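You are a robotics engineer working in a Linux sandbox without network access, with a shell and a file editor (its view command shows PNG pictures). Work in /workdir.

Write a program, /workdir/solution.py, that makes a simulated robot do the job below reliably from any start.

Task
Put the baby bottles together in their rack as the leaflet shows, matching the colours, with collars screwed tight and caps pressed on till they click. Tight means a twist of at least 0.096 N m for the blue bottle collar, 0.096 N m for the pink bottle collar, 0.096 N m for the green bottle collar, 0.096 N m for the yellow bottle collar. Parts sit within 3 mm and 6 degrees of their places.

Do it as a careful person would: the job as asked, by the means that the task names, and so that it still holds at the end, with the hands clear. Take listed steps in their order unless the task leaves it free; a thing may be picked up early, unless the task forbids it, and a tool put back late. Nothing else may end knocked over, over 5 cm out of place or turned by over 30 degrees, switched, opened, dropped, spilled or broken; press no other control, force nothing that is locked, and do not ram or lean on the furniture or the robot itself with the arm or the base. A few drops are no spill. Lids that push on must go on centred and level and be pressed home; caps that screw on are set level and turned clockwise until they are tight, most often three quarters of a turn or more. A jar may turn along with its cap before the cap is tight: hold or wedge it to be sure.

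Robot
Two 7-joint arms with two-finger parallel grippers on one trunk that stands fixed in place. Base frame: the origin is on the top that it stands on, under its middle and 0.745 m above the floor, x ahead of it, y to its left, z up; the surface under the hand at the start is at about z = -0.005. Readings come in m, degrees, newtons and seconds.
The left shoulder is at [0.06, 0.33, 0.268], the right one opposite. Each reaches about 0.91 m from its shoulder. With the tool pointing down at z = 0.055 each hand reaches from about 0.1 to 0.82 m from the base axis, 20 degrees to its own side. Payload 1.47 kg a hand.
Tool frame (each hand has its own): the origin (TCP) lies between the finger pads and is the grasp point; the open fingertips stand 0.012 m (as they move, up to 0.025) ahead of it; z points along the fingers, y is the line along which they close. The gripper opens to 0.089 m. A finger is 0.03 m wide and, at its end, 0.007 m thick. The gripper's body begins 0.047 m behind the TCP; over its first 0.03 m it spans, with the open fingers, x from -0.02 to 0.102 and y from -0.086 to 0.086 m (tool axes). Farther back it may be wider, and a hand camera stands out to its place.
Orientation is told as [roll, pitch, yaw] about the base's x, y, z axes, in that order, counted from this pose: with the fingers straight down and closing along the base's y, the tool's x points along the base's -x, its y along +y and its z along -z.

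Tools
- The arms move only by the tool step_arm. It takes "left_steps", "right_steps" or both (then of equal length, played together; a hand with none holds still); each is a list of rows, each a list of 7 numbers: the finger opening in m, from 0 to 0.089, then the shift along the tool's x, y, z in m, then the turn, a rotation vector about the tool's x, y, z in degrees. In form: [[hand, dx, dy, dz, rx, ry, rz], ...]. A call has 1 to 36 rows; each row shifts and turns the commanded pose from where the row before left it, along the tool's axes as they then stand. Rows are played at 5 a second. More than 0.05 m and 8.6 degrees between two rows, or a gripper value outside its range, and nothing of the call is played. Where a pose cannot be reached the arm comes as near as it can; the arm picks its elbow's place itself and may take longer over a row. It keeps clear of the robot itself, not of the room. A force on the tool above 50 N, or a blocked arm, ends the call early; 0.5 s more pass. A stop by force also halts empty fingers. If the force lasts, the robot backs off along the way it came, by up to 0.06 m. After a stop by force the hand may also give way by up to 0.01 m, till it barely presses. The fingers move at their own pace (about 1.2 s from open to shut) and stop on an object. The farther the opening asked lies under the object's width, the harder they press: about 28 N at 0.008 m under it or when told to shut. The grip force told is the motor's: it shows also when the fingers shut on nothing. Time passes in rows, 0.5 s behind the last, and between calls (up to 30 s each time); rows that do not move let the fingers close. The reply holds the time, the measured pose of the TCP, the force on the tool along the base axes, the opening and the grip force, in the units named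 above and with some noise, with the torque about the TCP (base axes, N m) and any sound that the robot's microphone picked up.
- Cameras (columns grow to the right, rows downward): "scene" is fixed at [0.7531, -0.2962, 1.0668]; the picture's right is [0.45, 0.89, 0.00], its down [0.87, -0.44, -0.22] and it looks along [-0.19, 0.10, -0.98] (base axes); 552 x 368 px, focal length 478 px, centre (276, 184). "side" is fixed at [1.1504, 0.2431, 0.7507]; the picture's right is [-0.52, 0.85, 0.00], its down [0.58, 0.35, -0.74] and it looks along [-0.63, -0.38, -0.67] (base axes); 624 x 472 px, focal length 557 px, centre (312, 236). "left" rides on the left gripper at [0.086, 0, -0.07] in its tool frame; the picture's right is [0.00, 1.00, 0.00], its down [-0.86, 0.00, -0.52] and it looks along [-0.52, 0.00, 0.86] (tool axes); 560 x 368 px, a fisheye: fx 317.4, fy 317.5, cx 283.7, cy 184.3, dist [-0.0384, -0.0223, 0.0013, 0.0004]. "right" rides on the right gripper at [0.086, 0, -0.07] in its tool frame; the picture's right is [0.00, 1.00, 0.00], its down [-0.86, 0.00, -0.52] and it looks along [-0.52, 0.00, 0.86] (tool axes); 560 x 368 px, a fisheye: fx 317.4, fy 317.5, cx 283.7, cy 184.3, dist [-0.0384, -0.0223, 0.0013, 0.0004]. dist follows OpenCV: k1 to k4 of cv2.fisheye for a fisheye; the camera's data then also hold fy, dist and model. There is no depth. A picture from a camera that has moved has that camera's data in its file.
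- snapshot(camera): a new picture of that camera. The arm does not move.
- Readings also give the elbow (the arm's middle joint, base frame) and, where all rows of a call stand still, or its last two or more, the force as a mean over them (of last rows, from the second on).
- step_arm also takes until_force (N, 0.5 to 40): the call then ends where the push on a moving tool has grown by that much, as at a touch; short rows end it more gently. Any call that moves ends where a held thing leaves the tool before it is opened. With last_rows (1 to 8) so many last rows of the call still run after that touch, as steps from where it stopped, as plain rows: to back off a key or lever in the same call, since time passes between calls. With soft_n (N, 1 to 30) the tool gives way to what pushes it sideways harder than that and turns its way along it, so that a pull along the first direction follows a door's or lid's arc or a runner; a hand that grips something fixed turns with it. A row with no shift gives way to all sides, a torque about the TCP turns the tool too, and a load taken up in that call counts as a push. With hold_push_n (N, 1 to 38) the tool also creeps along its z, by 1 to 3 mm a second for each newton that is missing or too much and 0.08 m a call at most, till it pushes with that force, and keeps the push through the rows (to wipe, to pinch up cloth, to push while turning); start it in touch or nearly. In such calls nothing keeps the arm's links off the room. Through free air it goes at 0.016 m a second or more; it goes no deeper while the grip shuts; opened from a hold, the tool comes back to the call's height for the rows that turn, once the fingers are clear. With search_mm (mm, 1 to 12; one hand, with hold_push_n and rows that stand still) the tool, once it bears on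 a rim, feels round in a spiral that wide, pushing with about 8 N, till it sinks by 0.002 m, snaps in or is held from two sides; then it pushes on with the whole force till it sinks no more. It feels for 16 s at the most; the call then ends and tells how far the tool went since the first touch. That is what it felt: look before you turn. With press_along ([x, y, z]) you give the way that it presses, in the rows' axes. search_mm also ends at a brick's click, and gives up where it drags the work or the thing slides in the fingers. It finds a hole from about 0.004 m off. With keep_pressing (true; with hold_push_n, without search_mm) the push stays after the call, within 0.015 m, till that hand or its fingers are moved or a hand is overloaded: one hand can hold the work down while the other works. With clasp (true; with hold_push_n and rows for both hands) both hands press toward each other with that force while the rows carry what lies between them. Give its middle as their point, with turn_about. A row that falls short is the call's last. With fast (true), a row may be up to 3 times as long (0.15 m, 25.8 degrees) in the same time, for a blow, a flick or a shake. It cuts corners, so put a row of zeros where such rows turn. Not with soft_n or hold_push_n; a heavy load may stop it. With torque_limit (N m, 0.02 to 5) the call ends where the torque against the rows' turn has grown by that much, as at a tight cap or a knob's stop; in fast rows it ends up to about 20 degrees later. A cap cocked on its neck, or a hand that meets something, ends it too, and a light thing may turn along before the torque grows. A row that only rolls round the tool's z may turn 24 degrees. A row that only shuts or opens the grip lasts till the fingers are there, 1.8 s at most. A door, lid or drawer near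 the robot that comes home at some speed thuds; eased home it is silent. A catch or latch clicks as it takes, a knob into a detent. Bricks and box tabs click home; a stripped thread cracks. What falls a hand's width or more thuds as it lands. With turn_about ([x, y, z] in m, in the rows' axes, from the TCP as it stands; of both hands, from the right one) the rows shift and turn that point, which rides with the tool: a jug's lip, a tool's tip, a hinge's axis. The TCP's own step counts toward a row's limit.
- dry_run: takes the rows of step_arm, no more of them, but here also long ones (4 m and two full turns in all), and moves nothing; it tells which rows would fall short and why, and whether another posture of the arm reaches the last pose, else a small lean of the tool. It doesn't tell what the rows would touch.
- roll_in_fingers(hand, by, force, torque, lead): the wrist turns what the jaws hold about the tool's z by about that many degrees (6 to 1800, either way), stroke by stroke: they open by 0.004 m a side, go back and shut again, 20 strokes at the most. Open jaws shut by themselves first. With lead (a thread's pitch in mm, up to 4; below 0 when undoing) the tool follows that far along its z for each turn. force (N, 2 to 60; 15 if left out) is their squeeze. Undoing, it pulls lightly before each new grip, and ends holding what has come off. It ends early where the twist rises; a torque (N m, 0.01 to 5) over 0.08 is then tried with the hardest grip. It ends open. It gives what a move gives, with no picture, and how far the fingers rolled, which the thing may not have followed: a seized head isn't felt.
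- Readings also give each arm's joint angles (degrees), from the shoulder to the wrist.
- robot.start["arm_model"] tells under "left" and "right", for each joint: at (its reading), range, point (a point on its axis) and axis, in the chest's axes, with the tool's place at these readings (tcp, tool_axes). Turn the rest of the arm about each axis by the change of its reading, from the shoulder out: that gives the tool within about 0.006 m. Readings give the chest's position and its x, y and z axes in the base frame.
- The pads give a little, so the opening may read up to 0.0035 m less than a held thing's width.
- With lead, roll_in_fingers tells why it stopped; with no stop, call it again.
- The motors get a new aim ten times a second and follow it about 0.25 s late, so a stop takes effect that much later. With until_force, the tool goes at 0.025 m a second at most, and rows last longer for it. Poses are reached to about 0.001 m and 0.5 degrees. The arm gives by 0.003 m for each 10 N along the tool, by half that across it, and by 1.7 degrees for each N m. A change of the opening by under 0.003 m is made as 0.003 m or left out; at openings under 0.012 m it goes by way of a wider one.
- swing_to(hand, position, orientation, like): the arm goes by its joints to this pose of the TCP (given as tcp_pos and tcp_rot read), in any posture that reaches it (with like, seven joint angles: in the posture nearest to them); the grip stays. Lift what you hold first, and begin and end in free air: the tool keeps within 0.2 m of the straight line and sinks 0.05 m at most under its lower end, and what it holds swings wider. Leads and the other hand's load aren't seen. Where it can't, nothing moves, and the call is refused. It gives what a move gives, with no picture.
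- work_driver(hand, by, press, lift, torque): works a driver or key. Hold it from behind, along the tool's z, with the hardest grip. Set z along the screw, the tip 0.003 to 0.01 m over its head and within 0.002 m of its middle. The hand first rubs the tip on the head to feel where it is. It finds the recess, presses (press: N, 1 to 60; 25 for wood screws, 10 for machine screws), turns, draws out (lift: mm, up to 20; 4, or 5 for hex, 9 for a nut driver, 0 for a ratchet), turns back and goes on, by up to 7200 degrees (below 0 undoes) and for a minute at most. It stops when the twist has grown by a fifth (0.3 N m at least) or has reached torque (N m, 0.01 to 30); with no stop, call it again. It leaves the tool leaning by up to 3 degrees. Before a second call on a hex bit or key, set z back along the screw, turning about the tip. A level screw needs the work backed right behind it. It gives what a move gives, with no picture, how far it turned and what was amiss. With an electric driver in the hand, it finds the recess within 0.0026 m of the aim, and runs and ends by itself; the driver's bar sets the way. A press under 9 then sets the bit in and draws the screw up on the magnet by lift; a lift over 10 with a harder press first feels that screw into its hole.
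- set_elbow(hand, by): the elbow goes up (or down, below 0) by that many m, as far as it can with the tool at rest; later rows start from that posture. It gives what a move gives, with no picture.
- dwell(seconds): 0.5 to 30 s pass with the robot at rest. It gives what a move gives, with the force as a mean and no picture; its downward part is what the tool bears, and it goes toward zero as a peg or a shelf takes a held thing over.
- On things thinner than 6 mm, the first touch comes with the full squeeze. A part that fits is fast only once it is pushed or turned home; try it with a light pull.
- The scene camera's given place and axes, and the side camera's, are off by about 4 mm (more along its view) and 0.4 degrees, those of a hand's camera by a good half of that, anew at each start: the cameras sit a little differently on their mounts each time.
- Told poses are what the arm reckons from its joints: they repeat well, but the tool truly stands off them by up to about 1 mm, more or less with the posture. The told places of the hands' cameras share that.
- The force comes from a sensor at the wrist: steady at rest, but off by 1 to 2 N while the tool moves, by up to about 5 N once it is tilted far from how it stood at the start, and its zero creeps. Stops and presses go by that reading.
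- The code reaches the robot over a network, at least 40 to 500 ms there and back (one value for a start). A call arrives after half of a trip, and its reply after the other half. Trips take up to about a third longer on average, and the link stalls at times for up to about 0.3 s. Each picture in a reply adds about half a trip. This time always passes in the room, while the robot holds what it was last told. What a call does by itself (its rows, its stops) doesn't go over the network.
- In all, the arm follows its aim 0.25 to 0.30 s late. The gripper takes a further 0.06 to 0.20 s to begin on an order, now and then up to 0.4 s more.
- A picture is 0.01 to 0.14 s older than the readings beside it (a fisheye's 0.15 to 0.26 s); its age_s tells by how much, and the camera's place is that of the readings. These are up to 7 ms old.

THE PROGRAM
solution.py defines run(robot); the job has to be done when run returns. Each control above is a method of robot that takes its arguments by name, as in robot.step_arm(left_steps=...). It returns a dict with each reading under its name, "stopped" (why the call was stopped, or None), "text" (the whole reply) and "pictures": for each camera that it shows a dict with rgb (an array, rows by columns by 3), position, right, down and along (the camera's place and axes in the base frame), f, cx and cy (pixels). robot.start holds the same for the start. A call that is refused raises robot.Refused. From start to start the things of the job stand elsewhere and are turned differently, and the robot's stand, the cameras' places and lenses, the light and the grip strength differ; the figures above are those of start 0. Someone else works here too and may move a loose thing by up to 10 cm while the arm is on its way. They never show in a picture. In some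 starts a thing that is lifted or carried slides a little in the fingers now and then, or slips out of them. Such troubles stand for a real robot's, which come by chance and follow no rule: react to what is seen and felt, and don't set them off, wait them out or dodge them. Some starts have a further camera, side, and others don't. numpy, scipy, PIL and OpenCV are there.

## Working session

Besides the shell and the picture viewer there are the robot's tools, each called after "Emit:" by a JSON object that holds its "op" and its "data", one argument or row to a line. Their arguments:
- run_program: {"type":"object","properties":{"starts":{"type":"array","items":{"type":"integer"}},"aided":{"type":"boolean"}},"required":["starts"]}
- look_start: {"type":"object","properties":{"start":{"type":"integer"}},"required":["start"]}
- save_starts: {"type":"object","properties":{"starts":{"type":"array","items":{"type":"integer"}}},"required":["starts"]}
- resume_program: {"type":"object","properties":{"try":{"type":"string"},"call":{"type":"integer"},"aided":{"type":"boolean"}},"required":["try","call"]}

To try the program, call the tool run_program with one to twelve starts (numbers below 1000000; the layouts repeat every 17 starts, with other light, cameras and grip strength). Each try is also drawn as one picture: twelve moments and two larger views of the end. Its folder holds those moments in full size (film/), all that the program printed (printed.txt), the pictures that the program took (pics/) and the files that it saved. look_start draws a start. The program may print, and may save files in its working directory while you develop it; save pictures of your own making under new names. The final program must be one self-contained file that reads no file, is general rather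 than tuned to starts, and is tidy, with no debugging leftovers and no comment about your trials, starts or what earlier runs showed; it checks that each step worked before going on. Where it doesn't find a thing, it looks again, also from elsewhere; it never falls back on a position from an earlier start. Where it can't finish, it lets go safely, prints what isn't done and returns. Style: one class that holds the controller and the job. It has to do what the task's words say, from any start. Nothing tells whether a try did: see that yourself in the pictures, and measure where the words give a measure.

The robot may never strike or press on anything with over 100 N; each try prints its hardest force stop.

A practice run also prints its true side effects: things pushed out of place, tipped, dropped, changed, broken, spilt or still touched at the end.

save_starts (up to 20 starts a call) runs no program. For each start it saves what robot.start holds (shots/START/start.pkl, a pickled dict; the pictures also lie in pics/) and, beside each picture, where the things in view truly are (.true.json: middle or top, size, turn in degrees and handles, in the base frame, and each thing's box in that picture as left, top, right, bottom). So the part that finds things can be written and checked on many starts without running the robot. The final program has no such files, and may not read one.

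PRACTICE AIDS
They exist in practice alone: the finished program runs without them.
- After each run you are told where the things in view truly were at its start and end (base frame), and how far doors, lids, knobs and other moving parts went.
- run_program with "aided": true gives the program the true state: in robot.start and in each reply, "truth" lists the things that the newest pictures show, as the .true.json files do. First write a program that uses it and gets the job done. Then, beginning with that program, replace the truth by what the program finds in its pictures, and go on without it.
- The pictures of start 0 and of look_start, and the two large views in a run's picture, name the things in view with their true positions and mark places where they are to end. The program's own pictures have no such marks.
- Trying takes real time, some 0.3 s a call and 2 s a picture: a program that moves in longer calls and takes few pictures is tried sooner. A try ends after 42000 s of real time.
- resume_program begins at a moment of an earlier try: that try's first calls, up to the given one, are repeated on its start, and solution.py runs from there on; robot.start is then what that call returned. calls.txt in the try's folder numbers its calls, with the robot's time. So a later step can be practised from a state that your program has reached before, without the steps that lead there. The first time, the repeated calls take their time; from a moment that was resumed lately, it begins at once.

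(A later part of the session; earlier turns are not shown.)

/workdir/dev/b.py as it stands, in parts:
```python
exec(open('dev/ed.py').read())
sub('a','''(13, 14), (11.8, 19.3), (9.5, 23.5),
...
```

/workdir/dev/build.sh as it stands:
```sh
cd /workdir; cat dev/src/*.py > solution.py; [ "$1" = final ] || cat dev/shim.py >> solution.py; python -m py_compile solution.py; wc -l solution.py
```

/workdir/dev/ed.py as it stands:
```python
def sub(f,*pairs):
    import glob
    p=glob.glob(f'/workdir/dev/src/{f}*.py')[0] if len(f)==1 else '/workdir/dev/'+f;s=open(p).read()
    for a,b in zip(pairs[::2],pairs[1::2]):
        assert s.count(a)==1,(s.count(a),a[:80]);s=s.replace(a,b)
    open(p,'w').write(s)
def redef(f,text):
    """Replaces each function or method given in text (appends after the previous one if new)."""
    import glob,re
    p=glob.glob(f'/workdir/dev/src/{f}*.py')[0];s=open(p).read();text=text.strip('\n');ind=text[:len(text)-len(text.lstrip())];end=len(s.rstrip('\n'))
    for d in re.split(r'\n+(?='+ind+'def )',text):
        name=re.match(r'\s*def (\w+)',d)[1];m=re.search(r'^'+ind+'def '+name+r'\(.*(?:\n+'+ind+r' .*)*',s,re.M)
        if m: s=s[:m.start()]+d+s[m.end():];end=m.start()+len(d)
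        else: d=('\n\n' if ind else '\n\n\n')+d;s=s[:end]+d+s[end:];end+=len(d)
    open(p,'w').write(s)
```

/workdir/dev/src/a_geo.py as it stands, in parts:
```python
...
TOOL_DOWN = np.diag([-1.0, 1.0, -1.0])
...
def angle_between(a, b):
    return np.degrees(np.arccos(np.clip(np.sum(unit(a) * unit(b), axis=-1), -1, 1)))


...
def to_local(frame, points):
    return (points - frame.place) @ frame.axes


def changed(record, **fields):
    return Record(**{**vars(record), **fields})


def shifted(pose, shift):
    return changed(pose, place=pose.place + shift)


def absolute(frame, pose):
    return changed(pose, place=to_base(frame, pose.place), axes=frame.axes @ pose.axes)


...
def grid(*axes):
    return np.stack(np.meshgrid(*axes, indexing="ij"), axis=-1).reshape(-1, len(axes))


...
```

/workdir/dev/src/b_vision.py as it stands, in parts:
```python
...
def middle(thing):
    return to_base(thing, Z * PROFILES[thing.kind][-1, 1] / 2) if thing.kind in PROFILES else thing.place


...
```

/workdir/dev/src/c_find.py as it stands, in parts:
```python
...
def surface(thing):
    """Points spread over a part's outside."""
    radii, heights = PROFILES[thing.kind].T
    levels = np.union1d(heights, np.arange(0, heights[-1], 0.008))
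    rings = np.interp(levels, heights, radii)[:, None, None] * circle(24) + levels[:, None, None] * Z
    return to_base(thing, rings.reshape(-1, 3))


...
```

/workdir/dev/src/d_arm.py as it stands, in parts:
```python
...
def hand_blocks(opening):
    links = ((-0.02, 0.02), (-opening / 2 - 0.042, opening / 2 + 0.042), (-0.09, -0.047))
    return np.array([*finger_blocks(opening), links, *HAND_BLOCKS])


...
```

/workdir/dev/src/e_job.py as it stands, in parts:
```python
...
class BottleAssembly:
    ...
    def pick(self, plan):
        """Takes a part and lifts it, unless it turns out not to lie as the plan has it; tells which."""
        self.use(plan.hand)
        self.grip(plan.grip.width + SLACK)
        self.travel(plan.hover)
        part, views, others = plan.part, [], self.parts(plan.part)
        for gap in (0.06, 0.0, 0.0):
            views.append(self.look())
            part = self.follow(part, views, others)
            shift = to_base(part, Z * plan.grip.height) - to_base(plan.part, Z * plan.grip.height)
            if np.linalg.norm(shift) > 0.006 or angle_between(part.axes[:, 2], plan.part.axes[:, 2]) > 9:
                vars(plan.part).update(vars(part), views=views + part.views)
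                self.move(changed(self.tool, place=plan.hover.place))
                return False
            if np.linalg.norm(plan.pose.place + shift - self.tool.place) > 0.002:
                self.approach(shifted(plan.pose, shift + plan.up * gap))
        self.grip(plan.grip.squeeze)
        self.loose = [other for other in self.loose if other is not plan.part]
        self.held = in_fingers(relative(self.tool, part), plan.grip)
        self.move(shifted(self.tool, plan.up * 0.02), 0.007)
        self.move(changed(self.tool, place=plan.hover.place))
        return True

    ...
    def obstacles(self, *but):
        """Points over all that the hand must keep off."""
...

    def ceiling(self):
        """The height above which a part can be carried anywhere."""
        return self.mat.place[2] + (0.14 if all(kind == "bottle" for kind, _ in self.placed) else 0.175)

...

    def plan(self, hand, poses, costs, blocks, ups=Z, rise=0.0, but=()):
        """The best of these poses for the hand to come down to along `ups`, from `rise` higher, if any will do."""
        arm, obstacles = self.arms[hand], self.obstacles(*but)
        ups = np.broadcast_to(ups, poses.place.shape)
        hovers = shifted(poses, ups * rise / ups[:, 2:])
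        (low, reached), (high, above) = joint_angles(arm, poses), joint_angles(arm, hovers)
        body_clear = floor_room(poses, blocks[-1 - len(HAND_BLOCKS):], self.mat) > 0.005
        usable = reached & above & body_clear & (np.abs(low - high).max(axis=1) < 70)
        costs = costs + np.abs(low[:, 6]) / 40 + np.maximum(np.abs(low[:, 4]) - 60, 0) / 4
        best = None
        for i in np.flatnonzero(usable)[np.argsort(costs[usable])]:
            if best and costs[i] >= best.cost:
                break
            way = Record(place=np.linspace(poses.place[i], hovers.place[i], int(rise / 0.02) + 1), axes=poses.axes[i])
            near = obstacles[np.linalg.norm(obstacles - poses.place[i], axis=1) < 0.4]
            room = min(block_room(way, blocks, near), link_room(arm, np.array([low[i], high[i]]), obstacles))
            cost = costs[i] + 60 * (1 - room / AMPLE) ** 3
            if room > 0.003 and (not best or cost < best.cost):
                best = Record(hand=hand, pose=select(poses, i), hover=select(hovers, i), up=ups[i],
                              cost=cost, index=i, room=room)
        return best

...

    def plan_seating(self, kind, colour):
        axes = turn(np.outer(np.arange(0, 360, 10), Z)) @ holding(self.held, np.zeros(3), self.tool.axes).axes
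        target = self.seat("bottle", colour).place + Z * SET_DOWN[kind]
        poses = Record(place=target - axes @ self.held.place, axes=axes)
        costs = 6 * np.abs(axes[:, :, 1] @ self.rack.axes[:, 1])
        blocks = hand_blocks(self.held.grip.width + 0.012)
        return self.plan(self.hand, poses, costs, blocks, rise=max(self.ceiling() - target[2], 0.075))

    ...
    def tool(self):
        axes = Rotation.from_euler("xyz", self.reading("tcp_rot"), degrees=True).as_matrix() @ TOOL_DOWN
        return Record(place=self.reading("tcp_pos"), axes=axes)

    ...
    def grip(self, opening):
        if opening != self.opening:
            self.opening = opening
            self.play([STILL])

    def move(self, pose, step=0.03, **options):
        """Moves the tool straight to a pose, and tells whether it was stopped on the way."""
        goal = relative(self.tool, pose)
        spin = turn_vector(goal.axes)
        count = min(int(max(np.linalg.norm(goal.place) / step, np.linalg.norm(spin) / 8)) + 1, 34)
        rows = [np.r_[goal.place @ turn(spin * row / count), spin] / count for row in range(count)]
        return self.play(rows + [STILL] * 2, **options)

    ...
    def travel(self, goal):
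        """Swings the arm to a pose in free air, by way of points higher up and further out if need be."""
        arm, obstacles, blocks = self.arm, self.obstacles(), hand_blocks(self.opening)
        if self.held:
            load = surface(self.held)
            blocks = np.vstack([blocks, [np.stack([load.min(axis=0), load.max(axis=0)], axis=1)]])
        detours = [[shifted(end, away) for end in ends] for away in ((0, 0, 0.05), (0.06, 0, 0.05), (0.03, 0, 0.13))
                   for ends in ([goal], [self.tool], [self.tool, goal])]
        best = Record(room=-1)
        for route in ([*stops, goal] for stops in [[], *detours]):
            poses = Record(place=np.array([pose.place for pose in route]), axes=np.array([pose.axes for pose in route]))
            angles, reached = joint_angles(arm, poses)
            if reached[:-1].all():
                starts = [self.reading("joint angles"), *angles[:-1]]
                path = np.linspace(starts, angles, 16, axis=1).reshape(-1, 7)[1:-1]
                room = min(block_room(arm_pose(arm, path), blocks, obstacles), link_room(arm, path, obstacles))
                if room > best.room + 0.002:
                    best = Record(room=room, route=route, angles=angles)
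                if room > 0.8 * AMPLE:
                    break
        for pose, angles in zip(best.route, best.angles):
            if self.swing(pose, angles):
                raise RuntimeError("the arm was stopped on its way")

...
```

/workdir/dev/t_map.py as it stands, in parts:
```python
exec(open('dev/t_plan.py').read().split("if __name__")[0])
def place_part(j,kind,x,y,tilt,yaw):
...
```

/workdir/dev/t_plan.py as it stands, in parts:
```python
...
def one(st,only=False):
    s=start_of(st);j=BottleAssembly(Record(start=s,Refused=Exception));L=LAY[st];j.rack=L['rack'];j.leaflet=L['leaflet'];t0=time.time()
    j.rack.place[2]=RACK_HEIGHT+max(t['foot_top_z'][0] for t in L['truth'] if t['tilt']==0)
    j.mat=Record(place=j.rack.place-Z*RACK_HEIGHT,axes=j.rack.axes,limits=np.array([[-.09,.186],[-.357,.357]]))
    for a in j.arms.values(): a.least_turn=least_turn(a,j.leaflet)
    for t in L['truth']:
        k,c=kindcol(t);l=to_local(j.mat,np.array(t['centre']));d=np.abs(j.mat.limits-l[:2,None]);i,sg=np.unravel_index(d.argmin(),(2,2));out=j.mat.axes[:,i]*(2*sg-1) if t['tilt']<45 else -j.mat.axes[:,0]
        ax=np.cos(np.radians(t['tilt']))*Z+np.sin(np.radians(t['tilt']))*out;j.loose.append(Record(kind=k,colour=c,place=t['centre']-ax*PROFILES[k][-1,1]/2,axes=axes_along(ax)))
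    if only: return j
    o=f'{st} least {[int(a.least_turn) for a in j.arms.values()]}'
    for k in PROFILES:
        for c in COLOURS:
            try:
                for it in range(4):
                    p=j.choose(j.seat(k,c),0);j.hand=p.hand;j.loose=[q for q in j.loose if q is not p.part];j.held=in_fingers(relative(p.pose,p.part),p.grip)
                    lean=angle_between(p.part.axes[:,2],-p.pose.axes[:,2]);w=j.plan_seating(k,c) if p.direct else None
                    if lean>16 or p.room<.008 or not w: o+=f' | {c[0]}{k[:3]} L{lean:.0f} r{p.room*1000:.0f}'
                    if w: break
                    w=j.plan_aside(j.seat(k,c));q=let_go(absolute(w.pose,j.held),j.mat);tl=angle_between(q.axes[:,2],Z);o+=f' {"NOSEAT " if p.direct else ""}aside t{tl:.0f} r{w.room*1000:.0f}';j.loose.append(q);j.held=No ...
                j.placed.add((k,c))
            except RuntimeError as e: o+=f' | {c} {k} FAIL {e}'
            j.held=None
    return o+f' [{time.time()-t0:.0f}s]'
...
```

```bash
cd /workdir && export OMP_NUM_THREADS=1 OPENBLAS_NUM_THREADS=1 && python - <<'E'
exec(open('dev/ed.py').read())
sub('e','''        self.move(shifted(self.tool, plan.up * 0.02), 0.007)
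        self.move(changed(self.tool, place=plan.hover.place))
''','''        self.move(shifted(self.tool, plan.up * 0.02), 0.007)
        self.move(changed(self.tool, place=self.plan_lift(plan).hover.place))
''','''    def plan_seating(self, kind, colour):
''','''    def plan_lift(self, descent):
        """A way up that draws the held part in from the table's edges, or else back along the hand's descent."""
        slopes = grid(*[np.linspace(-0.9, 0.9, 7)] * 2, [1])
        rise = descent.hover.place[2] - self.tool.place[2]
        x, y, _ = to_local(self.mat, middle(absolute(self.tool, self.held)) + slopes * rise).T
        (_, front), (right, left) = self.mat.limits
        costs = sum(3000 * np.maximum(0.12 - gap, 0) ** 2 for gap in (front - x, y - right, left - y))
        poses = Record(place=self.tool.place + 0 * slopes, axes=np.tile(self.tool.axes, (len(slopes), 1, 1)))
        costs += 4 * np.linalg.norm(slopes[:, :2], axis=1)
        return self.plan(self.hand, poses, costs, self.blocks(), slopes, rise, least_room=0.012) or descent

    def plan_seating(self, kind, colour):
''','''ups=Z, rise=0.0, but=()):''','''ups=Z, rise=0.0, but=(), least_room=0.003):''',
'''if room > 0.003 and (not best''','''if room > least_room and (not best''',
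'''        arm, obstacles, blocks = self.arm, self.obstacles(), hand_blocks(self.opening)
        if self.held:
            load = surface(self.held)
            blocks = np.vstack([blocks, [np.stack([load.min(axis=0), load.max(axis=0)], axis=1)]])
''','''        arm, obstacles, blocks = self.arm, self.obstacles(), self.blocks()
''','''    def ceiling(self):
''','''    def blocks(self):
        """Boxes in the tool frame around what the hand holds and around the hand."""
        loads = [np.quantile(surface(self.held), (0, 1), axis=0).T] if self.held else []
        return np.array([*loads, *hand_blocks(self.held.grip.width if self.held else self.opening)])

    def ceiling(self):
''')
sub('t_plan.py',"                    lean=angle_between(","""                    T=shifted(p.pose,p.up*.02);j.readings={j.hand+'_tcp_pos':T.place,j.hand+'_tcp_rot':Rotation.from_matrix(T.axes@TOOL_DOWN).as_euler('xyz',degrees=True)};lf=j.plan_lift(p)
                    e=lambda h:(lambda l:min(.186-l[0],.357-abs(l[1])))(to_local(j.mat,middle(absolute(h,j.held))))
                    if e(p.hover)<.06: o+=f' <{e(p.hover)*100:.0f}>{"X" if lf is p else round(e(lf.hover)*100)}'
                    lean=angle_between(""")
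E
time python dev/t_plan.py
```

```text
0 least [-90, -90] <4>10 <-5>9 <-4>11 <-5>11 <5>11 <-2>11 | ycol L23 r18 <-5>13 <4>11 <2>13 <-3>12 [13s]
1 least [-90, 2] <3>12 <-3>X | btea L8 r8 <5>10 <-4>12 <-2>12 <-3>11 <-2>12 [15s]
2 least [-90, -90] <0>10 <5>14 <-3>11 <3>12 | pcol L0 r6 <-4>2 <-4>12 <2>10 <4>13 <-4>12 [18s]
3 least [16, -90] <1>11 <4>11 <2>12 <-3>9 <-2>X <0>13 <-2>X | ycol L15 r7 <-4>12 <-1>13 | gcap L22 r18 [21s]
4 least [-90, -90] <-4>11 | pbot L90 r18 aside t90 r7 | pbot L30 r14 | ybot L52 r13 aside t90 r18 <-1>10 | ybot L30 r18 <-7>10 | btea L0 r16 aside t0 r18 <4>11 <6>11 <4>13 <5>14 <4>14 <-2>11 <-5>10 <-4>11 <-3>12 [26s]
5 least [-90, -90] <0>12 <-3>8 <2>12 | btea L7 r18 aside t0 r18 <4>11 <3>12 <3>12 <3>13 <-3>15 <-5>12 <-3>10 [13s]
6 least [-38, -90] | bbot L75 r18 aside t90 r18 | bbot L30 r9 <6>14 <-4>X | ybot L67 r18 aside t90 r14 | ybot L30 r5 <1>12 <3>12 <-7>12 | ytea L0 r18 aside t0 r18 <4>13 <3>12 <5>12 <-5>13 <1>11 <2>11 [30s]
7 least [-90, 16] | pbot L75 r10 aside t90 r13 | pbot L52 r14 aside t0 r14 <4>11 <4>12 <5>X | btea L0 r8 <1>12 | ptea L30 r18 <0>11 <3>12 <2>11 <-0>11 <-1>12 [30s]
8 least [-90, -90] <1>12 <5>12 | btea L0 r18 aside t0 r18 <2>11 <-4>11 <3>12 <-4>11 <-5>8 <-1>13 <-6>8 <-4>11 [13s]
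9 least [-90, -90] <2>13 <-0>9 <2>10 <-3>10 | btea L0 r18 aside t0 r18 <4>11 <-3>13 <-3>12 <0>11 <0>12 <-1>14 [12s]
10 least [-90, -90] <-0>10 <-5>9 <-2>8 <6>11 <-3>13 <6>11 <-1>13 | ycol L22 r10 <-1>13 <-0>12 <-4>12 <1>13 [14s]
11 least [-23, 2] <1>11 <-3>9 <1>12 <2>13 <5>12 <-4>12 <-0>14 <-3>12 <6>11 <-3>13 <-0>11 [17s]
12 least [-90, -90] <4>7 <-3>7 <5>11 <6>11 <-1>13 | bcap L22 r18 <-3>12 <6>11 <-2>13 [14s]
13 least [-90, -90] <3>13 <3>10 <-0>13 | ptea L38 r18 aside t0 r18 <3>12 <-3>11 <-5>9 <3>11 <1>10 <5>14 <-2>12 [14s]
14 least [-90, -90] <6>13 <6>10 | gbot L82 r15 aside t90 r18 <5>11 | gbot L30 r18 <-1>10 | ptea L0 r7 <2>11 <4>14 <-3>12 <-5>9 <-4>11 <4>13 <-1>13 [22s]
15 least [-90, 5] <2>13 <3>10 <-3>X | btea L0 r5 <4>13 <-6>12 | ytea L0 r18 aside t0 r18 <4>14 <-1>14 | pcol L22 r12 <-5>9 <-3>X | bcap L8 r8 <0>10 <-5>X [14s]
16 least [5, -90] <-4>9 <4>12 <-2>12 | gtea L30 r18 aside t0 r18 <5>11 <5>14 <-4>11 <4>14 <-5>11 <-0>13 <-3>13 <1>X [15s]
real	2m37.589s
user	4m59.990s
sys	0m1.164s
```

```bash
cd /workdir && sh dev/build.sh && ls dev/drop*; cat dev/chk.py
```

```text
1521 solution.py
dev/drop_off.txt
import sys,re,glob
for d in sorted(glob.glob(f'/workdir/runs/{sys.argv[1]}*')):
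    L=open(d+'/log.txt').read();o=[];parts=re.split(r'^===== ',L,flags=re.M)
    for p in parts[1:]:
        k,c=p.split()[:2]
        if k=='collar':
            t=re.findall(r'screw\.tighten\.twist [lr] .*Tz (\S+) (.*)',p);n=len(re.findall(r'screw\.twist [lr] ',p))
            if t: o.append(f'{n}:'+','.join('T' if 'torque grew' in b else a for a,b in t))
        if k=='cap':
            t=re.findall(r'press\.push .*F \[.*?, (\S+)\] Tz(.*)',p)
            if t: o.append(','.join(a[:2]+('s' if 'snap' in b else '') for a,b in t))
    R=[[float(x) for x in m.split()] for m in re.findall(r'see_place rack +\[(.*?)\]',L)]
    F=max(sum(float(x)**2 for x in m.split(','))**.5 for m in re.findall(r' F \[(.*?)\]',L))
    low=lambda w:min([float(x) for x in re.findall(w+r'.*score (\S+)',L)] or [9])
    print(d.split('/')[-1],' '.join(o),f'| rack moved {1000*((R[0][0]-R[-1][0])**2+(R[0][1]-R[-1][1])**2)**.5:.0f} Fmax {F:.0f} searches {len(re.findall(r" put_in [lr] ",L))} asides {L.count("put_aside.release.grip")}',
      'low',*[f'{n}{low(w):.2f}' for n,w in (('rack','see_place rack'),('bot','see_place bottle'),('ex','fit examine'),('fol','fit follow'))],*[w.upper() for w in('leant','crack','Traceback') if w in L])
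```

Emit:
{"op": "run_program", "data": {
  "starts": [202,208,158,159,160,161,163,164]
}}

```text
start 202: the program ran to its end; ended at 1513 s after 806 calls; force stops 0; side effects: none; picture: runs/028_start202/film.png
truly, at the start (base frame, m): blue baby bottle middle [0.365, -0.196, 0.057], turned 65.0 degrees; bottle teat middle [0.64, -0.408, 0.019], turned -97.0 degrees; pink baby bottle middle [0.338, 0.211, 0.048], turned 119.0 degrees; bottle teat middle [0.562, 0.028, 0.028], turned -26.0 degrees; green baby bottle middle [0.652, 0.122, 0.057], turned 158.0 degrees; bottle teat middle [0.621, -0.007, 0.028], turned 148.0 degrees; yellow baby bottle middle [0.394, -0.37, 0.057], turned -2.0 degrees; bottle teat middle [0.651, 0.31, 0.023], turned 118.0 degrees; blue bottle collar middle [0.576, 0.097, 0.017], turned 96.0 degrees; blue bottle cap middle [0.681, -0.215, 0.019], turned 7.0 degrees; pink bottle collar middle [0.655, -0.136, 0.015], turned 167.0 degrees; pink bottle cap middle [0.484, 0.304, 0.028], turned 90.0 degrees; green bottle collar middle [0.563, -0.209, 0.017], turned 92.0 degrees; green bottle cap middle [0.523, -0.427, 0.026], turned -21.0 degrees; yellow bottle collar middle [0.735, 0.198, 0.008], turned -39.0 degrees; yellow bottle cap middle [0.531, 0.215, 0.028], turned 134.0 degrees
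truly, at the end (base frame, m): blue baby bottle middle [0.46, -0.163, 0.062], turned 106.0 degrees; bottle teat middle [0.459, -0.164, 0.128], turned -20.0 degrees; pink baby bottle middle [0.467, -0.086, 0.062], turned 156.0 degrees; bottle teat middle [0.476, -0.009, 0.128], turned 103.0 degrees; green baby bottle middle [0.477, -0.009, 0.062], turned -67.0 degrees; bottle teat middle [0.468, -0.086, 0.128], turned 111.0 degrees; yellow baby bottle middle [0.487, 0.068, 0.062], turned -61.0 degrees; bottle teat middle [0.487, 0.069, 0.128], turned 137.0 degrees; blue bottle collar middle [0.46, -0.163, 0.11], turned 0.0 degrees; blue bottle cap middle [0.46, -0.163, 0.135], turned 106.0 degrees; pink bottle collar middle [0.467, -0.086, 0.11], turned -84.0 degrees; pink bottle cap middle [0.467, -0.086, 0.135], turned 0.0 degrees; green bottle collar middle [0.477, -0.009, 0.11], turned 18.0 degrees; green bottle cap middle [0.477, -0.009, 0.135], turned 158.0 degrees; yellow bottle collar middle [0.487, 0.068, 0.11], turned 98.0 degrees; yellow bottle cap middle [0.487, 0.068, 0.135], turned 54.0 degrees
All four bottles are put together.
[2242s real, cpu 101]

start 208: the program ran to its end; ended at 1745 s after 970 calls; force stops 0; side effects: none; picture: runs/028_start208/film.png
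truly, at the start (base frame, m): blue baby bottle middle [0.487, -0.223, 0.056], turned -135.0 degrees; bottle teat middle [0.665, -0.333, 0.022], turned -34.0 degrees; pink baby bottle middle [0.263, 0.359, 0.022], turned 92.0 degrees; bottle teat middle [0.606, 0.036, 0.028], turned -108.0 degrees; green baby bottle middle [0.445, 0.26, 0.056], turned 85.0 degrees; bottle teat middle [0.565, 0.096, 0.028], turned 15.0 degrees; yellow baby bottle middle [0.361, -0.205, 0.046], turned -11.0 degrees; bottle teat middle [0.588, 0.349, 0.028], turned -74.0 degrees; blue bottle collar middle [0.593, 0.194, 0.016], turned -2.0 degrees; blue bottle cap middle [0.727, -0.323, 0.019], turned -86.0 degrees; pink bottle collar middle [0.562, -0.18, 0.016], turned 97.0 degrees; pink bottle cap middle [0.688, 0.277, 0.019], turned 39.0 degrees; green bottle collar middle [0.629, -0.056, 0.016], turned 89.0 degrees; green bottle cap middle [0.73, -0.193, 0.019], turned -155.0 degrees; yellow bottle collar middle [0.353, 0.238, 0.014], turned -166.0 degrees; yellow bottle cap middle [0.68, 0.148, 0.019], turned 51.0 degrees
truly, at the end (base frame, m): blue baby bottle middle [0.492, -0.088, 0.061], turned 106.0 degrees; bottle teat middle [0.492, -0.089, 0.128], turned -146.0 degrees; pink baby bottle middle [0.486, -0.012, 0.061], turned -122.0 degrees; bottle teat middle [0.486, -0.012, 0.128], turned -31.0 degrees; green baby bottle middle [0.474, 0.066, 0.061], turned -156.0 degrees; bottle teat middle [0.474, 0.067, 0.128], turned 142.0 degrees; yellow baby bottle middle [0.468, 0.142, 0.061], turned -40.0 degrees; bottle teat middle [0.468, 0.142, 0.128], turned 173.0 degrees; blue bottle collar middle [0.492, -0.088, 0.11], turned 81.0 degrees; blue bottle cap middle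 [0.492, -0.088, 0.134], turned 14.0 degrees; pink bottle collar middle [0.486, -0.012, 0.11], turned -100.0 degrees; pink bottle cap middle [0.486, -0.012, 0.134], turned -40.0 degrees; green bottle collar middle [0.474, 0.066, 0.11], turned -12.0 degrees; green bottle cap middle [0.474, 0.066, 0.134], turned -74.0 degrees; yellow bottle collar middle [0.468, 0.142, 0.11], turned 80.0 degrees; yellow bottle cap middle [0.468, 0.142, 0.134], turned -29.0 degrees
!! 677.3 pick.move ['heard: thud']
The teat for the pink place: it slipped out of the fingers.
All four bottles are put together.
[2356s real, cpu 102]

start 158: the program ran to its end; ended at 1584 s after 889 calls; force stops 0; side effects: none; picture: runs/028_start158/film.png
truly, at the start (base frame, m): blue baby bottle middle [0.445, -0.277, 0.056], turned -65.0 degrees; bottle teat middle [0.331, -0.306, 0.021], turned -82.0 degrees; pink baby bottle middle [0.527, 0.282, 0.056], turned 61.0 degrees; bottle teat middle [0.586, -0.102, 0.027], turned 126.0 degrees; green baby bottle middle [0.742, 0.11, 0.047], turned 179.0 degrees; bottle teat middle [0.645, -0.036, 0.027], turned 128.0 degrees; yellow baby bottle middle [0.426, -0.404, 0.056], turned -40.0 degrees; bottle teat middle [0.673, 0.091, 0.027], turned -13.0 degrees; blue bottle collar middle [0.591, 0.044, 0.016], turned -108.0 degrees; blue bottle cap middle [0.631, -0.376, 0.025], turned 84.0 degrees; pink bottle collar middle [0.515, -0.314, 0.016], turned 178.0 degrees; pink bottle cap middle [0.431, 0.22, 0.025], turned 180.0 degrees; green bottle collar middle [0.607, -0.237, 0.016], turned 111.0 degrees; green bottle cap middle [0.539, -0.453, 0.025], turned -85.0 degrees; yellow bottle collar middle [0.577, 0.167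, 0.016], turned -67.0 degrees; yellow bottle cap middle [0.759, 0.18, 0.018], turned -10.0 degrees
truly, at the end (base frame, m): blue baby bottle middle [0.467, -0.182, 0.061], turned -20.0 degrees; bottle teat middle [0.467, -0.183, 0.127], turned -49.0 degrees; pink baby bottle middle [0.481, -0.107, 0.061], turned -88.0 degrees; bottle teat middle [0.481, -0.107, 0.127], turned 132.0 degrees; green baby bottle middle [0.494, -0.029, 0.061], turned 62.0 degrees; bottle teat middle [0.494, -0.029, 0.127], turned 157.0 degrees; yellow baby bottle middle [0.507, 0.048, 0.061], turned -66.0 degrees; bottle teat middle [0.506, 0.048, 0.127], turned 166.0 degrees; blue bottle collar middle [0.467, -0.182, 0.109], turned 131.0 degrees; blue bottle cap middle [0.467, -0.182, 0.134], turned 174.0 degrees; pink bottle collar middle [0.481, -0.107, 0.109], turned -165.0 degrees; pink bottle cap middle [0.481, -0.107, 0.134], turned 91.0 degrees; green bottle collar middle [0.494, -0.029, 0.109], turned 155.0 degrees; green bottle cap middle [0.494, -0.029, 0.134], turned 94.0 degrees; yellow bottle collar middle [0.507, 0.048, 0.109], turned 115.0 degrees; yellow bottle cap middle [0.507, 0.048, 0.134], turned -90.0 degrees
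!! 1235.7 pick.move ['heard: thud']
The cap for the pink place: it slipped out of the fingers.
All four bottles are put together.
[2203s real, cpu 84]

start 159: the program ran to its end; ended at 2247 s after 986 calls; force stops 0; side effects: none; picture: runs/028_start159/film.png
truly, at the start (base frame, m): blue baby bottle middle [0.352, -0.223, 0.024], turned -80.0 degrees; bottle teat middle [0.684, -0.147, 0.029], turned -7.0 degrees; pink baby bottle middle [0.409, 0.159, 0.057], turned 8.0 degrees; bottle teat middle [0.661, 0.038, 0.029], turned 92.0 degrees; green baby bottle middle [0.323, 0.335, 0.048], turned -94.0 degrees; bottle teat middle [0.591, 0.035, 0.029], turned -42.0 degrees; yellow baby bottle middle [0.372, -0.36, 0.024], turned 94.0 degrees; bottle teat middle [0.641, 0.429, 0.023], turned -44.0 degrees; blue bottle collar middle [0.634, 0.252, 0.017], turned 141.0 degrees; blue bottle cap middle [0.509, -0.325, 0.027], turned 88.0 degrees; pink bottle collar middle [0.496, -0.185, 0.017], turned -147.0 degrees; pink bottle cap middle [0.387, 0.259, 0.026], turned -117.0 degrees; green bottle collar middle [0.667, -0.078, 0.017], turned 72.0 degrees; green bottle cap middle [0.661, -0.29, 0.029], turned 174.0 degrees; yellow bottle collar middle [0.624, 0.333, 0.017], turned -108.0 degrees; yellow bottle cap middle [0.448, 0.383, 0.029], turned -172.0 degrees
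truly, at the end (base frame, m): blue baby bottle middle [0.512, -0.074, 0.062], turned 169.0 degrees; bottle teat middle [0.512, -0.074, 0.129], turned -29.0 degrees; pink baby bottle middle [0.508, 0.005, 0.062], turned -107.0 degrees; bottle teat middle [0.502, 0.083, 0.129], turned -133.0 degrees; green baby bottle middle [0.502, 0.083, 0.062], turned -130.0 degrees; bottle teat middle [0.507, 0.005, 0.129], turned -121.0 degrees; yellow baby bottle middle [0.498, 0.159, 0.062], turned 42.0 degrees; bottle teat middle [0.498, 0.16, 0.129], turned 115.0 degrees; blue bottle collar middle [0.512, -0.074, 0.111], turned -95.0 degrees; blue bottle cap middle [0.512, -0.074, 0.135], turned -93.0 degrees; pink bottle collar middle [0.508, 0.005, 0.111], turned 36.0 degrees; pink bottle cap middle [0.508, 0.005, 0.135], turned 151.0 degrees; green bottle collar middle [0.502, 0.083, 0.111], turned 5.0 degrees; green bottle cap middle [0.502, 0.083, 0.135], turned -98.0 degrees; yellow bottle collar middle [0.498, 0.159, 0.111], turned 140.0 degrees; yellow bottle cap middle [0.498, 0.159, 0.135], turned 99.0 degrees
The bottle for the green place: it is no longer where it was.
The teat for the blue place: it slipped out of the fingers.
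All four bottles are put together.
[3126s real, cpu 282]

start 160: the program ran to its end; ended at 1474 s after 852 calls; force stops 0; side effects: none; picture: runs/028_start160/film.png
truly, at the start (base frame, m): blue baby bottle middle [0.397, -0.157, 0.053], turned -73.0 degrees; bottle teat middle [0.708, -0.184, 0.016], turned -58.0 degrees; pink baby bottle middle [0.402, 0.19, 0.02], turned 78.0 degrees; bottle teat middle [0.619, -0.185, 0.025], turned 75.0 degrees; green baby bottle middle [0.601, 0.109, 0.053], turned 174.0 degrees; bottle teat middle [0.574, -0.126, 0.025], turned 78.0 degrees; yellow baby bottle middle [0.434, -0.42, 0.053], turned -22.0 degrees; bottle teat middle [0.78, 0.127, 0.016], turned 137.0 degrees; blue bottle collar middle [0.608, -0.04, 0.013], turned -101.0 degrees; blue bottle cap middle [0.343, -0.356, 0.025], turned 88.0 degrees; pink bottle collar middle [0.444, -0.336, 0.013], turned -30.0 degrees; pink bottle cap middle [0.677, 0.192, 0.025], turned -125.0 degrees; green bottle collar middle [0.55, -0.259, 0.013], turned -146.0 degrees; green bottle cap middle [0.507, -0.486, 0.025], turned -18.0 degrees; yellow bottle collar middle [0.568, 0.206, 0.013], turned 131.0 degrees; yellow bottle cap middle [0.748, -0.037, 0.016], turned -137.0 degrees
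truly, at the end (base frame, m): blue baby bottle middle [0.47, -0.224, 0.058], turned -178.0 degrees; bottle teat middle [0.49, -0.148, 0.125], turned -139.0 degrees; pink baby bottle middle [0.49, -0.149, 0.058], turned -73.0 degrees; bottle teat middle [0.47, -0.224, 0.125], turned -4.0 degrees; green baby bottle middle [0.508, -0.074, 0.058], turned -46.0 degrees; bottle teat middle [0.508, -0.074, 0.125], turned 7.0 degrees; yellow baby bottle middle [0.528, 0.0, 0.058], turned 23.0 degrees; bottle teat middle [0.529, 0.0, 0.125], turned 6.0 degrees; blue bottle collar middle [0.47, -0.224, 0.106], turned -178.0 degrees; blue bottle cap middle [0.47, -0.224, 0.131], turned 158.0 degrees; pink bottle collar middle [0.49, -0.149, 0.106], turned -12.0 degrees; pink bottle cap middle [0.49, -0.149, 0.131], turned 146.0 degrees; green bottle collar middle [0.508, -0.074, 0.106], turned 166.0 degrees; green bottle cap middle [0.508, -0.074, 0.131], turned 142.0 degrees; yellow bottle collar middle [0.528, 0.0, 0.106], turned -12.0 degrees; yellow bottle cap middle [0.528, 0.0, 0.131], turned 144.0 degrees
!! 1349.2 pick.approach.move ['the right upper arm leant on something, up to 7 N']
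All four bottles are put together.
[2124s real, cpu 99]

start 161: the program ran to its end; ended at 1579 s after 887 calls; force stops 0; side effects: none; picture: runs/028_start161/film.png
truly, at the start (base frame, m): blue baby bottle middle [0.432, -0.148, 0.049], turned -124.0 degrees; bottle teat middle [0.407, -0.327, 0.015], turned -41.0 degrees; pink baby bottle middle [0.491, 0.264, 0.049], turned -87.0 degrees; bottle teat middle [0.581, -0.227, 0.021], turned -128.0 degrees; green baby bottle middle [0.475, 0.194, 0.049], turned -162.0 degrees; bottle teat middle [0.677, -0.065, 0.021], turned 135.0 degrees; yellow baby bottle middle [0.479, -0.361, 0.049], turned -170.0 degrees; bottle teat middle [0.74, 0.303, 0.012], turned -172.0 degrees; blue bottle collar middle [0.67, 0.076, 0.009], turned 23.0 degrees; blue bottle cap middle [0.605, -0.379, 0.021], turned -58.0 degrees; pink bottle collar middle [0.737, -0.36, 0.0], turned -84.0 degrees; pink bottle cap middle [0.767, 0.222, 0.012], turned -112.0 degrees; green bottle collar middle [0.623, -0.159, 0.009], turned 23.0 degrees; green bottle cap middle [0.737, -0.241, 0.012], turned 80.0 degrees; yellow bottle collar middle [0.77, -0.01, 0.0], turned 136.0 degrees; yellow bottle cap middle [0.592, 0.266, 0.021], turned 100.0 degrees
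truly, at the end (base frame, m): blue baby bottle middle [0.522, -0.141, 0.054], turned -78.0 degrees; bottle teat middle [0.522, -0.141, 0.121], turned 18.0 degrees; pink baby bottle middle [0.523, -0.064, 0.054], turned 97.0 degrees; bottle teat middle [0.524, -0.064, 0.121], turned -64.0 degrees; green baby bottle middle [0.523, 0.014, 0.054], turned 105.0 degrees; bottle teat middle [0.522, 0.014, 0.121], turned 178.0 degrees; yellow baby bottle middle [0.524, 0.092, 0.054], turned 136.0 degrees; bottle teat middle [0.525, 0.092, 0.121], turned -63.0 degrees; blue bottle collar middle [0.522, -0.141, 0.103], turned -52.0 degrees; blue bottle cap middle [0.522, -0.141, 0.127], turned 31.0 degrees; pink bottle collar middle [0.523, -0.064, 0.103], turned -35.0 degrees; pink bottle cap middle [0.523, -0.064, 0.127], turned 163.0 degrees; green bottle collar middle [0.523, 0.014, 0.103], turned 85.0 degrees; green bottle cap middle [0.523, 0.014, 0.127], turned 147.0 degrees; yellow bottle collar middle [0.524, 0.092, 0.103], turned 58.0 degrees; yellow bottle cap middle [0.524, 0.092, 0.127], turned 16.0 degrees
The collar for the green place: it slipped out of the fingers.
All four bottles are put together.
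[2376s real, cpu 124]

start 163: the program ran to its end; ended at 1514 s after 744 calls; force stops 0; side effects: none; picture: runs/028_start163/film.png
truly, at the start (base frame, m): blue baby bottle middle [0.265, -0.34, 0.041], turned -104.0 degrees; bottle teat middle [0.634, -0.49, 0.013], turned -2.0 degrees; pink baby bottle middle [0.498, 0.279, 0.05], turned -133.0 degrees; bottle teat middle [0.608, -0.15, 0.022], turned -170.0 degrees; green baby bottle middle [0.458, 0.175, 0.05], turned -106.0 degrees; bottle teat middle [0.604, -0.08, 0.022], turned 9.0 degrees; yellow baby bottle middle [0.693, -0.301, 0.041], turned -175.0 degrees; bottle teat middle [0.416, -0.05, 0.022], turned -162.0 degrees; blue bottle collar middle [0.626, 0.002, 0.01], turned 16.0 degrees; blue bottle cap middle [0.349, -0.437, 0.017], turned 101.0 degrees; pink bottle collar middle [0.68, -0.166, 0.008], turned -155.0 degrees; pink bottle cap middle [0.589, 0.265, 0.022], turned 126.0 degrees; green bottle collar middle [0.592, -0.27, 0.01], turned 19.0 degrees; green bottle cap middle [0.518, -0.462, 0.019], turned 117.0 degrees; yellow bottle collar middle [0.724, 0.094, 0.008], turned -107.0 degrees; yellow bottle cap middle [0.718, 0.171, 0.022], turned 156.0 degrees
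truly, at the end (base frame, m): blue baby bottle middle [0.479, -0.195, 0.055], turned -58.0 degrees; bottle teat middle [0.478, -0.195, 0.122], turned 49.0 degrees; pink baby bottle middle [0.492, -0.118, 0.055], turned 93.0 degrees; bottle teat middle [0.492, -0.119, 0.122], turned -155.0 degrees; green baby bottle middle [0.505, -0.041, 0.055], turned -119.0 degrees; bottle teat middle [0.504, -0.041, 0.122], turned 35.0 degrees; yellow baby bottle middle [0.517, 0.033, 0.055], turned 101.0 degrees; bottle teat middle [0.517, 0.033, 0.122], turned -14.0 degrees; blue bottle collar middle [0.479, -0.195, 0.104], turned 13.0 degrees; blue bottle cap middle [0.479, -0.195, 0.128], turned -58.0 degrees; pink bottle collar middle [0.492, -0.118, 0.104], turned -111.0 degrees; pink bottle cap middle [0.492, -0.118, 0.128], turned 34.0 degrees; green bottle collar middle [0.505, -0.041, 0.104], turned 47.0 degrees; green bottle cap middle [0.505, -0.041, 0.128], turned -63.0 degrees; yellow bottle collar middle [0.517, 0.033, 0.104], turned -8.0 degrees; yellow bottle cap middle [0.517, 0.033, 0.128], turned 76.0 degrees
All four bottles are put together.
[2138s real, cpu 68]

start 164: the program ran to its end; ended at 1471 s after 742 calls; force stops 0; side effects: none; picture: runs/028_start164/film.png
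truly, at the start (base frame, m): blue baby bottle middle [0.542, -0.434, 0.056], turned -147.0 degrees; bottle teat middle [0.676, -0.042, 0.019], turned -150.0 degrees; pink baby bottle middle [0.69, 0.043, 0.047], turned -80.0 degrees; bottle teat middle [0.581, -0.12, 0.028], turned 83.0 degrees; green baby bottle middle [0.54, 0.268, 0.056], turned 46.0 degrees; bottle teat middle [0.538, -0.055, 0.028], turned 158.0 degrees; yellow baby bottle middle [0.377, -0.399, 0.056], turned 16.0 degrees; bottle teat middle [0.66, 0.119, 0.028], turned -178.0 degrees; blue bottle collar middle [0.567, 0.05, 0.016], turned -14.0 degrees; blue bottle cap middle [0.518, -0.308, 0.028], turned -70.0 degrees; pink bottle collar middle [0.651, -0.134, 0.012], turned -138.0 degrees; pink bottle cap middle [0.657, 0.295, 0.023], turned 0.0 degrees; green bottle collar middle [0.559, -0.223, 0.016], turned 124.0 degrees; green bottle cap middle [0.353, -0.193, 0.028], turned -129.0 degrees; yellow bottle collar middle [0.369, -0.051, 0.016], turned 21.0 degrees; yellow bottle cap middle [0.378, 0.278, 0.024], turned -156.0 degrees
truly, at the end (base frame, m): blue baby bottle middle [0.438, -0.179, 0.061], turned -96.0 degrees; bottle teat middle [0.457, -0.024, 0.128], turned 114.0 degrees; pink baby bottle middle [0.446, -0.101, 0.061], turned 175.0 degrees; bottle teat middle [0.438, -0.18, 0.128], turned 98.0 degrees; green baby bottle middle [0.456, -0.024, 0.061], turned 177.0 degrees; bottle teat middle [0.446, -0.101, 0.128], turned -166.0 degrees; yellow baby bottle middle [0.466, 0.053, 0.061], turned 101.0 degrees; bottle teat middle [0.466, 0.053, 0.128], turned 96.0 degrees; blue bottle collar middle [0.438, -0.179, 0.11], turned -117.0 degrees; blue bottle cap middle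 [0.438, -0.179, 0.134], turned 10.0 degrees; pink bottle collar middle [0.446, -0.101, 0.11], turned -81.0 degrees; pink bottle cap middle [0.446, -0.101, 0.134], turned -179.0 degrees; green bottle collar middle [0.456, -0.024, 0.11], turned 38.0 degrees; green bottle cap middle [0.456, -0.024, 0.134], turned 170.0 degrees; yellow bottle collar middle [0.466, 0.053, 0.11], turned -64.0 degrees; yellow bottle cap middle [0.466, 0.053, 0.134], turned 104.0 degrees
All four bottles are put together.
[2115s real, cpu 63]
```

```bash
cd /workdir; python dev/chk.py 028; n=$(grep -n "leant" runs/028_start160/log.txt | head -1 | cut -d: -f1); sed -n "$((n-22)),$((n+12))p" runs/028_start160/log.txt | grep -v "^    " | cut -c1-230; grep -m1 SURVEY runs/028_start160/log.txt; grep -l leant runs/*/log.txt
```

```text
028_start158 3:T 3:T 3:T 3:0.0,T 25s 24s 25s 25s | rack moved 3 Fmax 26 searches 1 asides 2 low rack0.49 bot0.43 ex0.67 fol0.58
028_start159 3:T 3:T 3:T 3:T 24s 25s 24s 25s | rack moved 1 Fmax 26 searches 1 asides 3 low rack0.46 bot0.44 ex0.57 fol0.16
028_start160 3:T 3:T 3:T 3:T 24s 25s 25s 25s | rack moved 1 Fmax 26 searches 2 asides 2 low rack0.52 bot0.46 ex0.61 fol0.63 LEANT
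028_start161 3:0.01,T 3:T 3:0.02,T 3:T 25s 23s 24s 25s | rack moved 1 Fmax 26 searches 4 asides 1 low rack0.47 bot0.40 ex0.60 fol0.48
028_start163 3:T 3:T 3:T 3:T 25s 25s 24s 25s | rack moved 1 Fmax 27 searches 2 asides 0 low rack0.49 bot0.30 ex0.66 fol0.52
028_start164 3:T 3:T 3:T 3:T 25s 25s 25s 24s | rack moved 2 Fmax 25 searches 2 asides 0 low rack0.50 bot0.38 ex0.66 fol0.50
028_start202 3:0.01,T 3:T 3:T 3:T 26s 24s 25s 25s | rack moved 1 Fmax 26 searches 1 asides 1 low rack0.50 bot0.38 ex0.60 fol0.56
028_start208 3:0.02,T 4:T 3:T 3:T 25s 25s 24s 25s | rack moved 0 Fmax 26 searches 1 asides 3 low rack0.49 bot0.39 ex0.64 fol0.46
760 t1318.6 press.move r [0.4902, -0.1484, 0.1989] [-0.1, 0.0, -114.6] F [0.3, 0.0, 0.2] Tz 0.01 w 0.0889 0.0 q [22, 1, 1, 120, 0, 58, -43]  
761 t1320.7 press.grip r [0.4902, -0.1484, 0.1989] [-0.1, 0.0, -114.6] F [0.5, 0.1, 0.1] Tz 0.01 w 0.0 22.4 q [22, 1, 1, 120, 0, 58, -43]  
762 t1321.9 press.move r [0.4896, -0.1486, 0.1863] [-0.1, 0.0, -114.6] F [0.4, 0.1, 0.4] Tz -0.01 w 0.0 22.1 q [22, 2, 1, 122, 0, 56, -43]  
763 t1324.4 press.touch.move r [0.4914, -0.1491, 0.1777] [-0.1, 0.0, -114.6] F [0.3, -0.1, 1.3] Tz 0.0 w 0.0 22.3 q [22, 3, 1, 122, 0, 55, -43] stopped in row 10 (right hand): the force on the tool changed by as much as was asked;
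764 t1326.7 press.push r [0.4906, -0.1494, 0.1761] [0.9, 0.7, -114.6] F [-0.8, -0.7, 25.8] Tz -0.01 w 0.0 22.1 q [22, 2, 1, 124, 0, 53, -42]  ['heard: snap']
765 t1328.5 press.ease.move r [0.4904, -0.1492, 0.1765] [0.0, 0.2, -114.6] F [0.4, 0.1, 5.0] Tz 0.0 w 0.0 21.7 q [22, 3, 1, 123, 0, 54, -43]  
766 t1329.7 press.ease.move r [0.4907, -0.149, 0.1766] [-0.1, 0.1, -114.6] F [0.3, 0.0, 2.8] Tz 0.0 w 0.0 22.1 q [22, 3, 1, 122, 0, 55, -43]  
767 t1330.9 press.ease.move r [0.4908, -0.149, 0.1765] [-0.1, 0.0, -114.6] F [0.5, 0.1, 1.0] Tz 0.0 w 0.0 21.6 q [22, 3, 1, 122, 0, 55, -43]  
768 t1332.2 press.withdraw.move r [0.4905, -0.1491, 0.2046] [-0.1, 0.0, -114.6] F [0.4, 0.0, 0.1] Tz -0.01 w 0.0 21.8 q [21, 1, 1, 120, 0, 59, -43]  
===== cap green call 768
PLAN right cap green [ 0.5077 -0.4845  0.0262] tilt 3.2 score 0.94 lean 0 cost 3 room 0.0129 direct True
769 t1334.5 pick.grip r [0.4905, -0.1491, 0.2043] [-0.1, 0.0, -114.6] F [0.5, 0.0, 0.2] Tz -0.01 w 0.0676 0.1 q [21, 1, 1, 120, 0, 59, -43]  
770 t1337.4 pick.travel.swing r [0.5072, -0.4795, 0.2132] [-0.1, 3.0, 96.7] F [0.4, -0.1, 0.2] Tz -0.01 w 0.0676 0.0 q [1, 0, -18, 120, -3, 59, 68]  
773 t1344.4 pick.approach.move r [0.5071, -0.4828, 0.0973] [0.1, 3.2, 96.6] F [0.5, 0.0, 0.4] Tz 0.0 w 0.0676 0.1 q [0, 11, -18, 128, 1, 40, 65]  
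776 t1349.2 pick.approach.move r [0.5071, -0.4849, 0.0368] [0.1, 3.2, 96.6] F [0.5, 0.2, 0.4] Tz -0.01 w 0.0676 0.1 q [-2, 19, -16, 129, 4, 31, 63]  ['the right upper arm leant on something, up to 7 N']
779 t1352.0 pick.grip r [0.5073, -0.4849, 0.0372] [0.1, 3.2, 96.1] F [0.4, 0.2, 1.0] Tz 0.0 w 0.0429 12.8 q [-2, 19, -16, 129, 4, 31, 63]  
780 t1353.7 pick.move r [0.5073, -0.4847, 0.0575] [0.1, 3.2, 96.1] F [0.4, 0.0, 0.2] Tz -0.02 w 0.0429 13.3 q [-1, 16, -17, 129, 3, 34, 64]  
781 t1356.1 pick.move r [0.5063, -0.3444, 0.2125] [0.1, 3.2, 96.0] F [0.4, 0.0, 0.1] Tz -0.01 w 0.0429 12.8 q [10, -4, -11, 124, -4, 60, 86]  
782 t1359.8 put_in.travel.swing r [0.5087, -0.0734, 0.2201] [0.1, 3.2, -103.9] F [0.4, -0.2, 0.1] Tz 0.0 w 0.0429 13.2 q [22, 8, 7, 110, 2, 61, -48]  
785 t1362.6 put_in.approach.move r [0.5072, -0.0753, 0.2102] [0.1, 3.2, -104.0] F [0.4, 0.0, 0.2] Tz 0.0 w 0.0429 13.2 q [22, 8, 7, 111, 2, 59, -48]  
SURVEY True rack  [ 0.4977 -0.1116  0.0298] tilt 0.0 score 0.98 yaw -14.82 [(array([ 0.0019, -0.0001, -0.0038,  0.1049, -0.0454,  0.0874]), -90), (array([-0.0023,  0.002 , -0.0015,  0.0507,  0.0226, -0.2563]), 17)]
runs/014_start7/log.txt
runs/019_start15/log.txt
runs/019_start7/log.txt
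runs/028_start160/log.txt
```

```bash
cd /workdir && grep -n "SURVEY False\|MISHAP\|=====" runs/028_start159/log.txt | cut -c1-60 | tr '\n' ';'; ls runs/028_start160/film
```

```text
42:===== bottle blue call 52;132:===== bottle pink call 133;168:===== bottle green call 164;180:MISHAP it is no longer where it was;183:===== bottle green call 175;245:===== bottle yellow call 235;338:===== teat blue call 322;360:MISHAP it slipped out of the fingers;363:===== teat blue call 338;425:===== teat pink call 398;463:===== teat green call 429;503:===== teat yellow call 462;588:===== collar blue call 543;662:===== collar pink call 610;734:===== collar green call 675;811:===== collar yellow call 745;888:===== cap blue call 815;937:===== cap pink call 857;986:===== cap green call 899;1036:===== cap yellow call 942;00_0s.png
01_40s.png
02_99s.png
03_173s.png
04_259s.png
05_356s.png
06_495s.png
07_682s.png
08_887s.png
09_1101s.png
10_1287s.png
11_1474s.png
```

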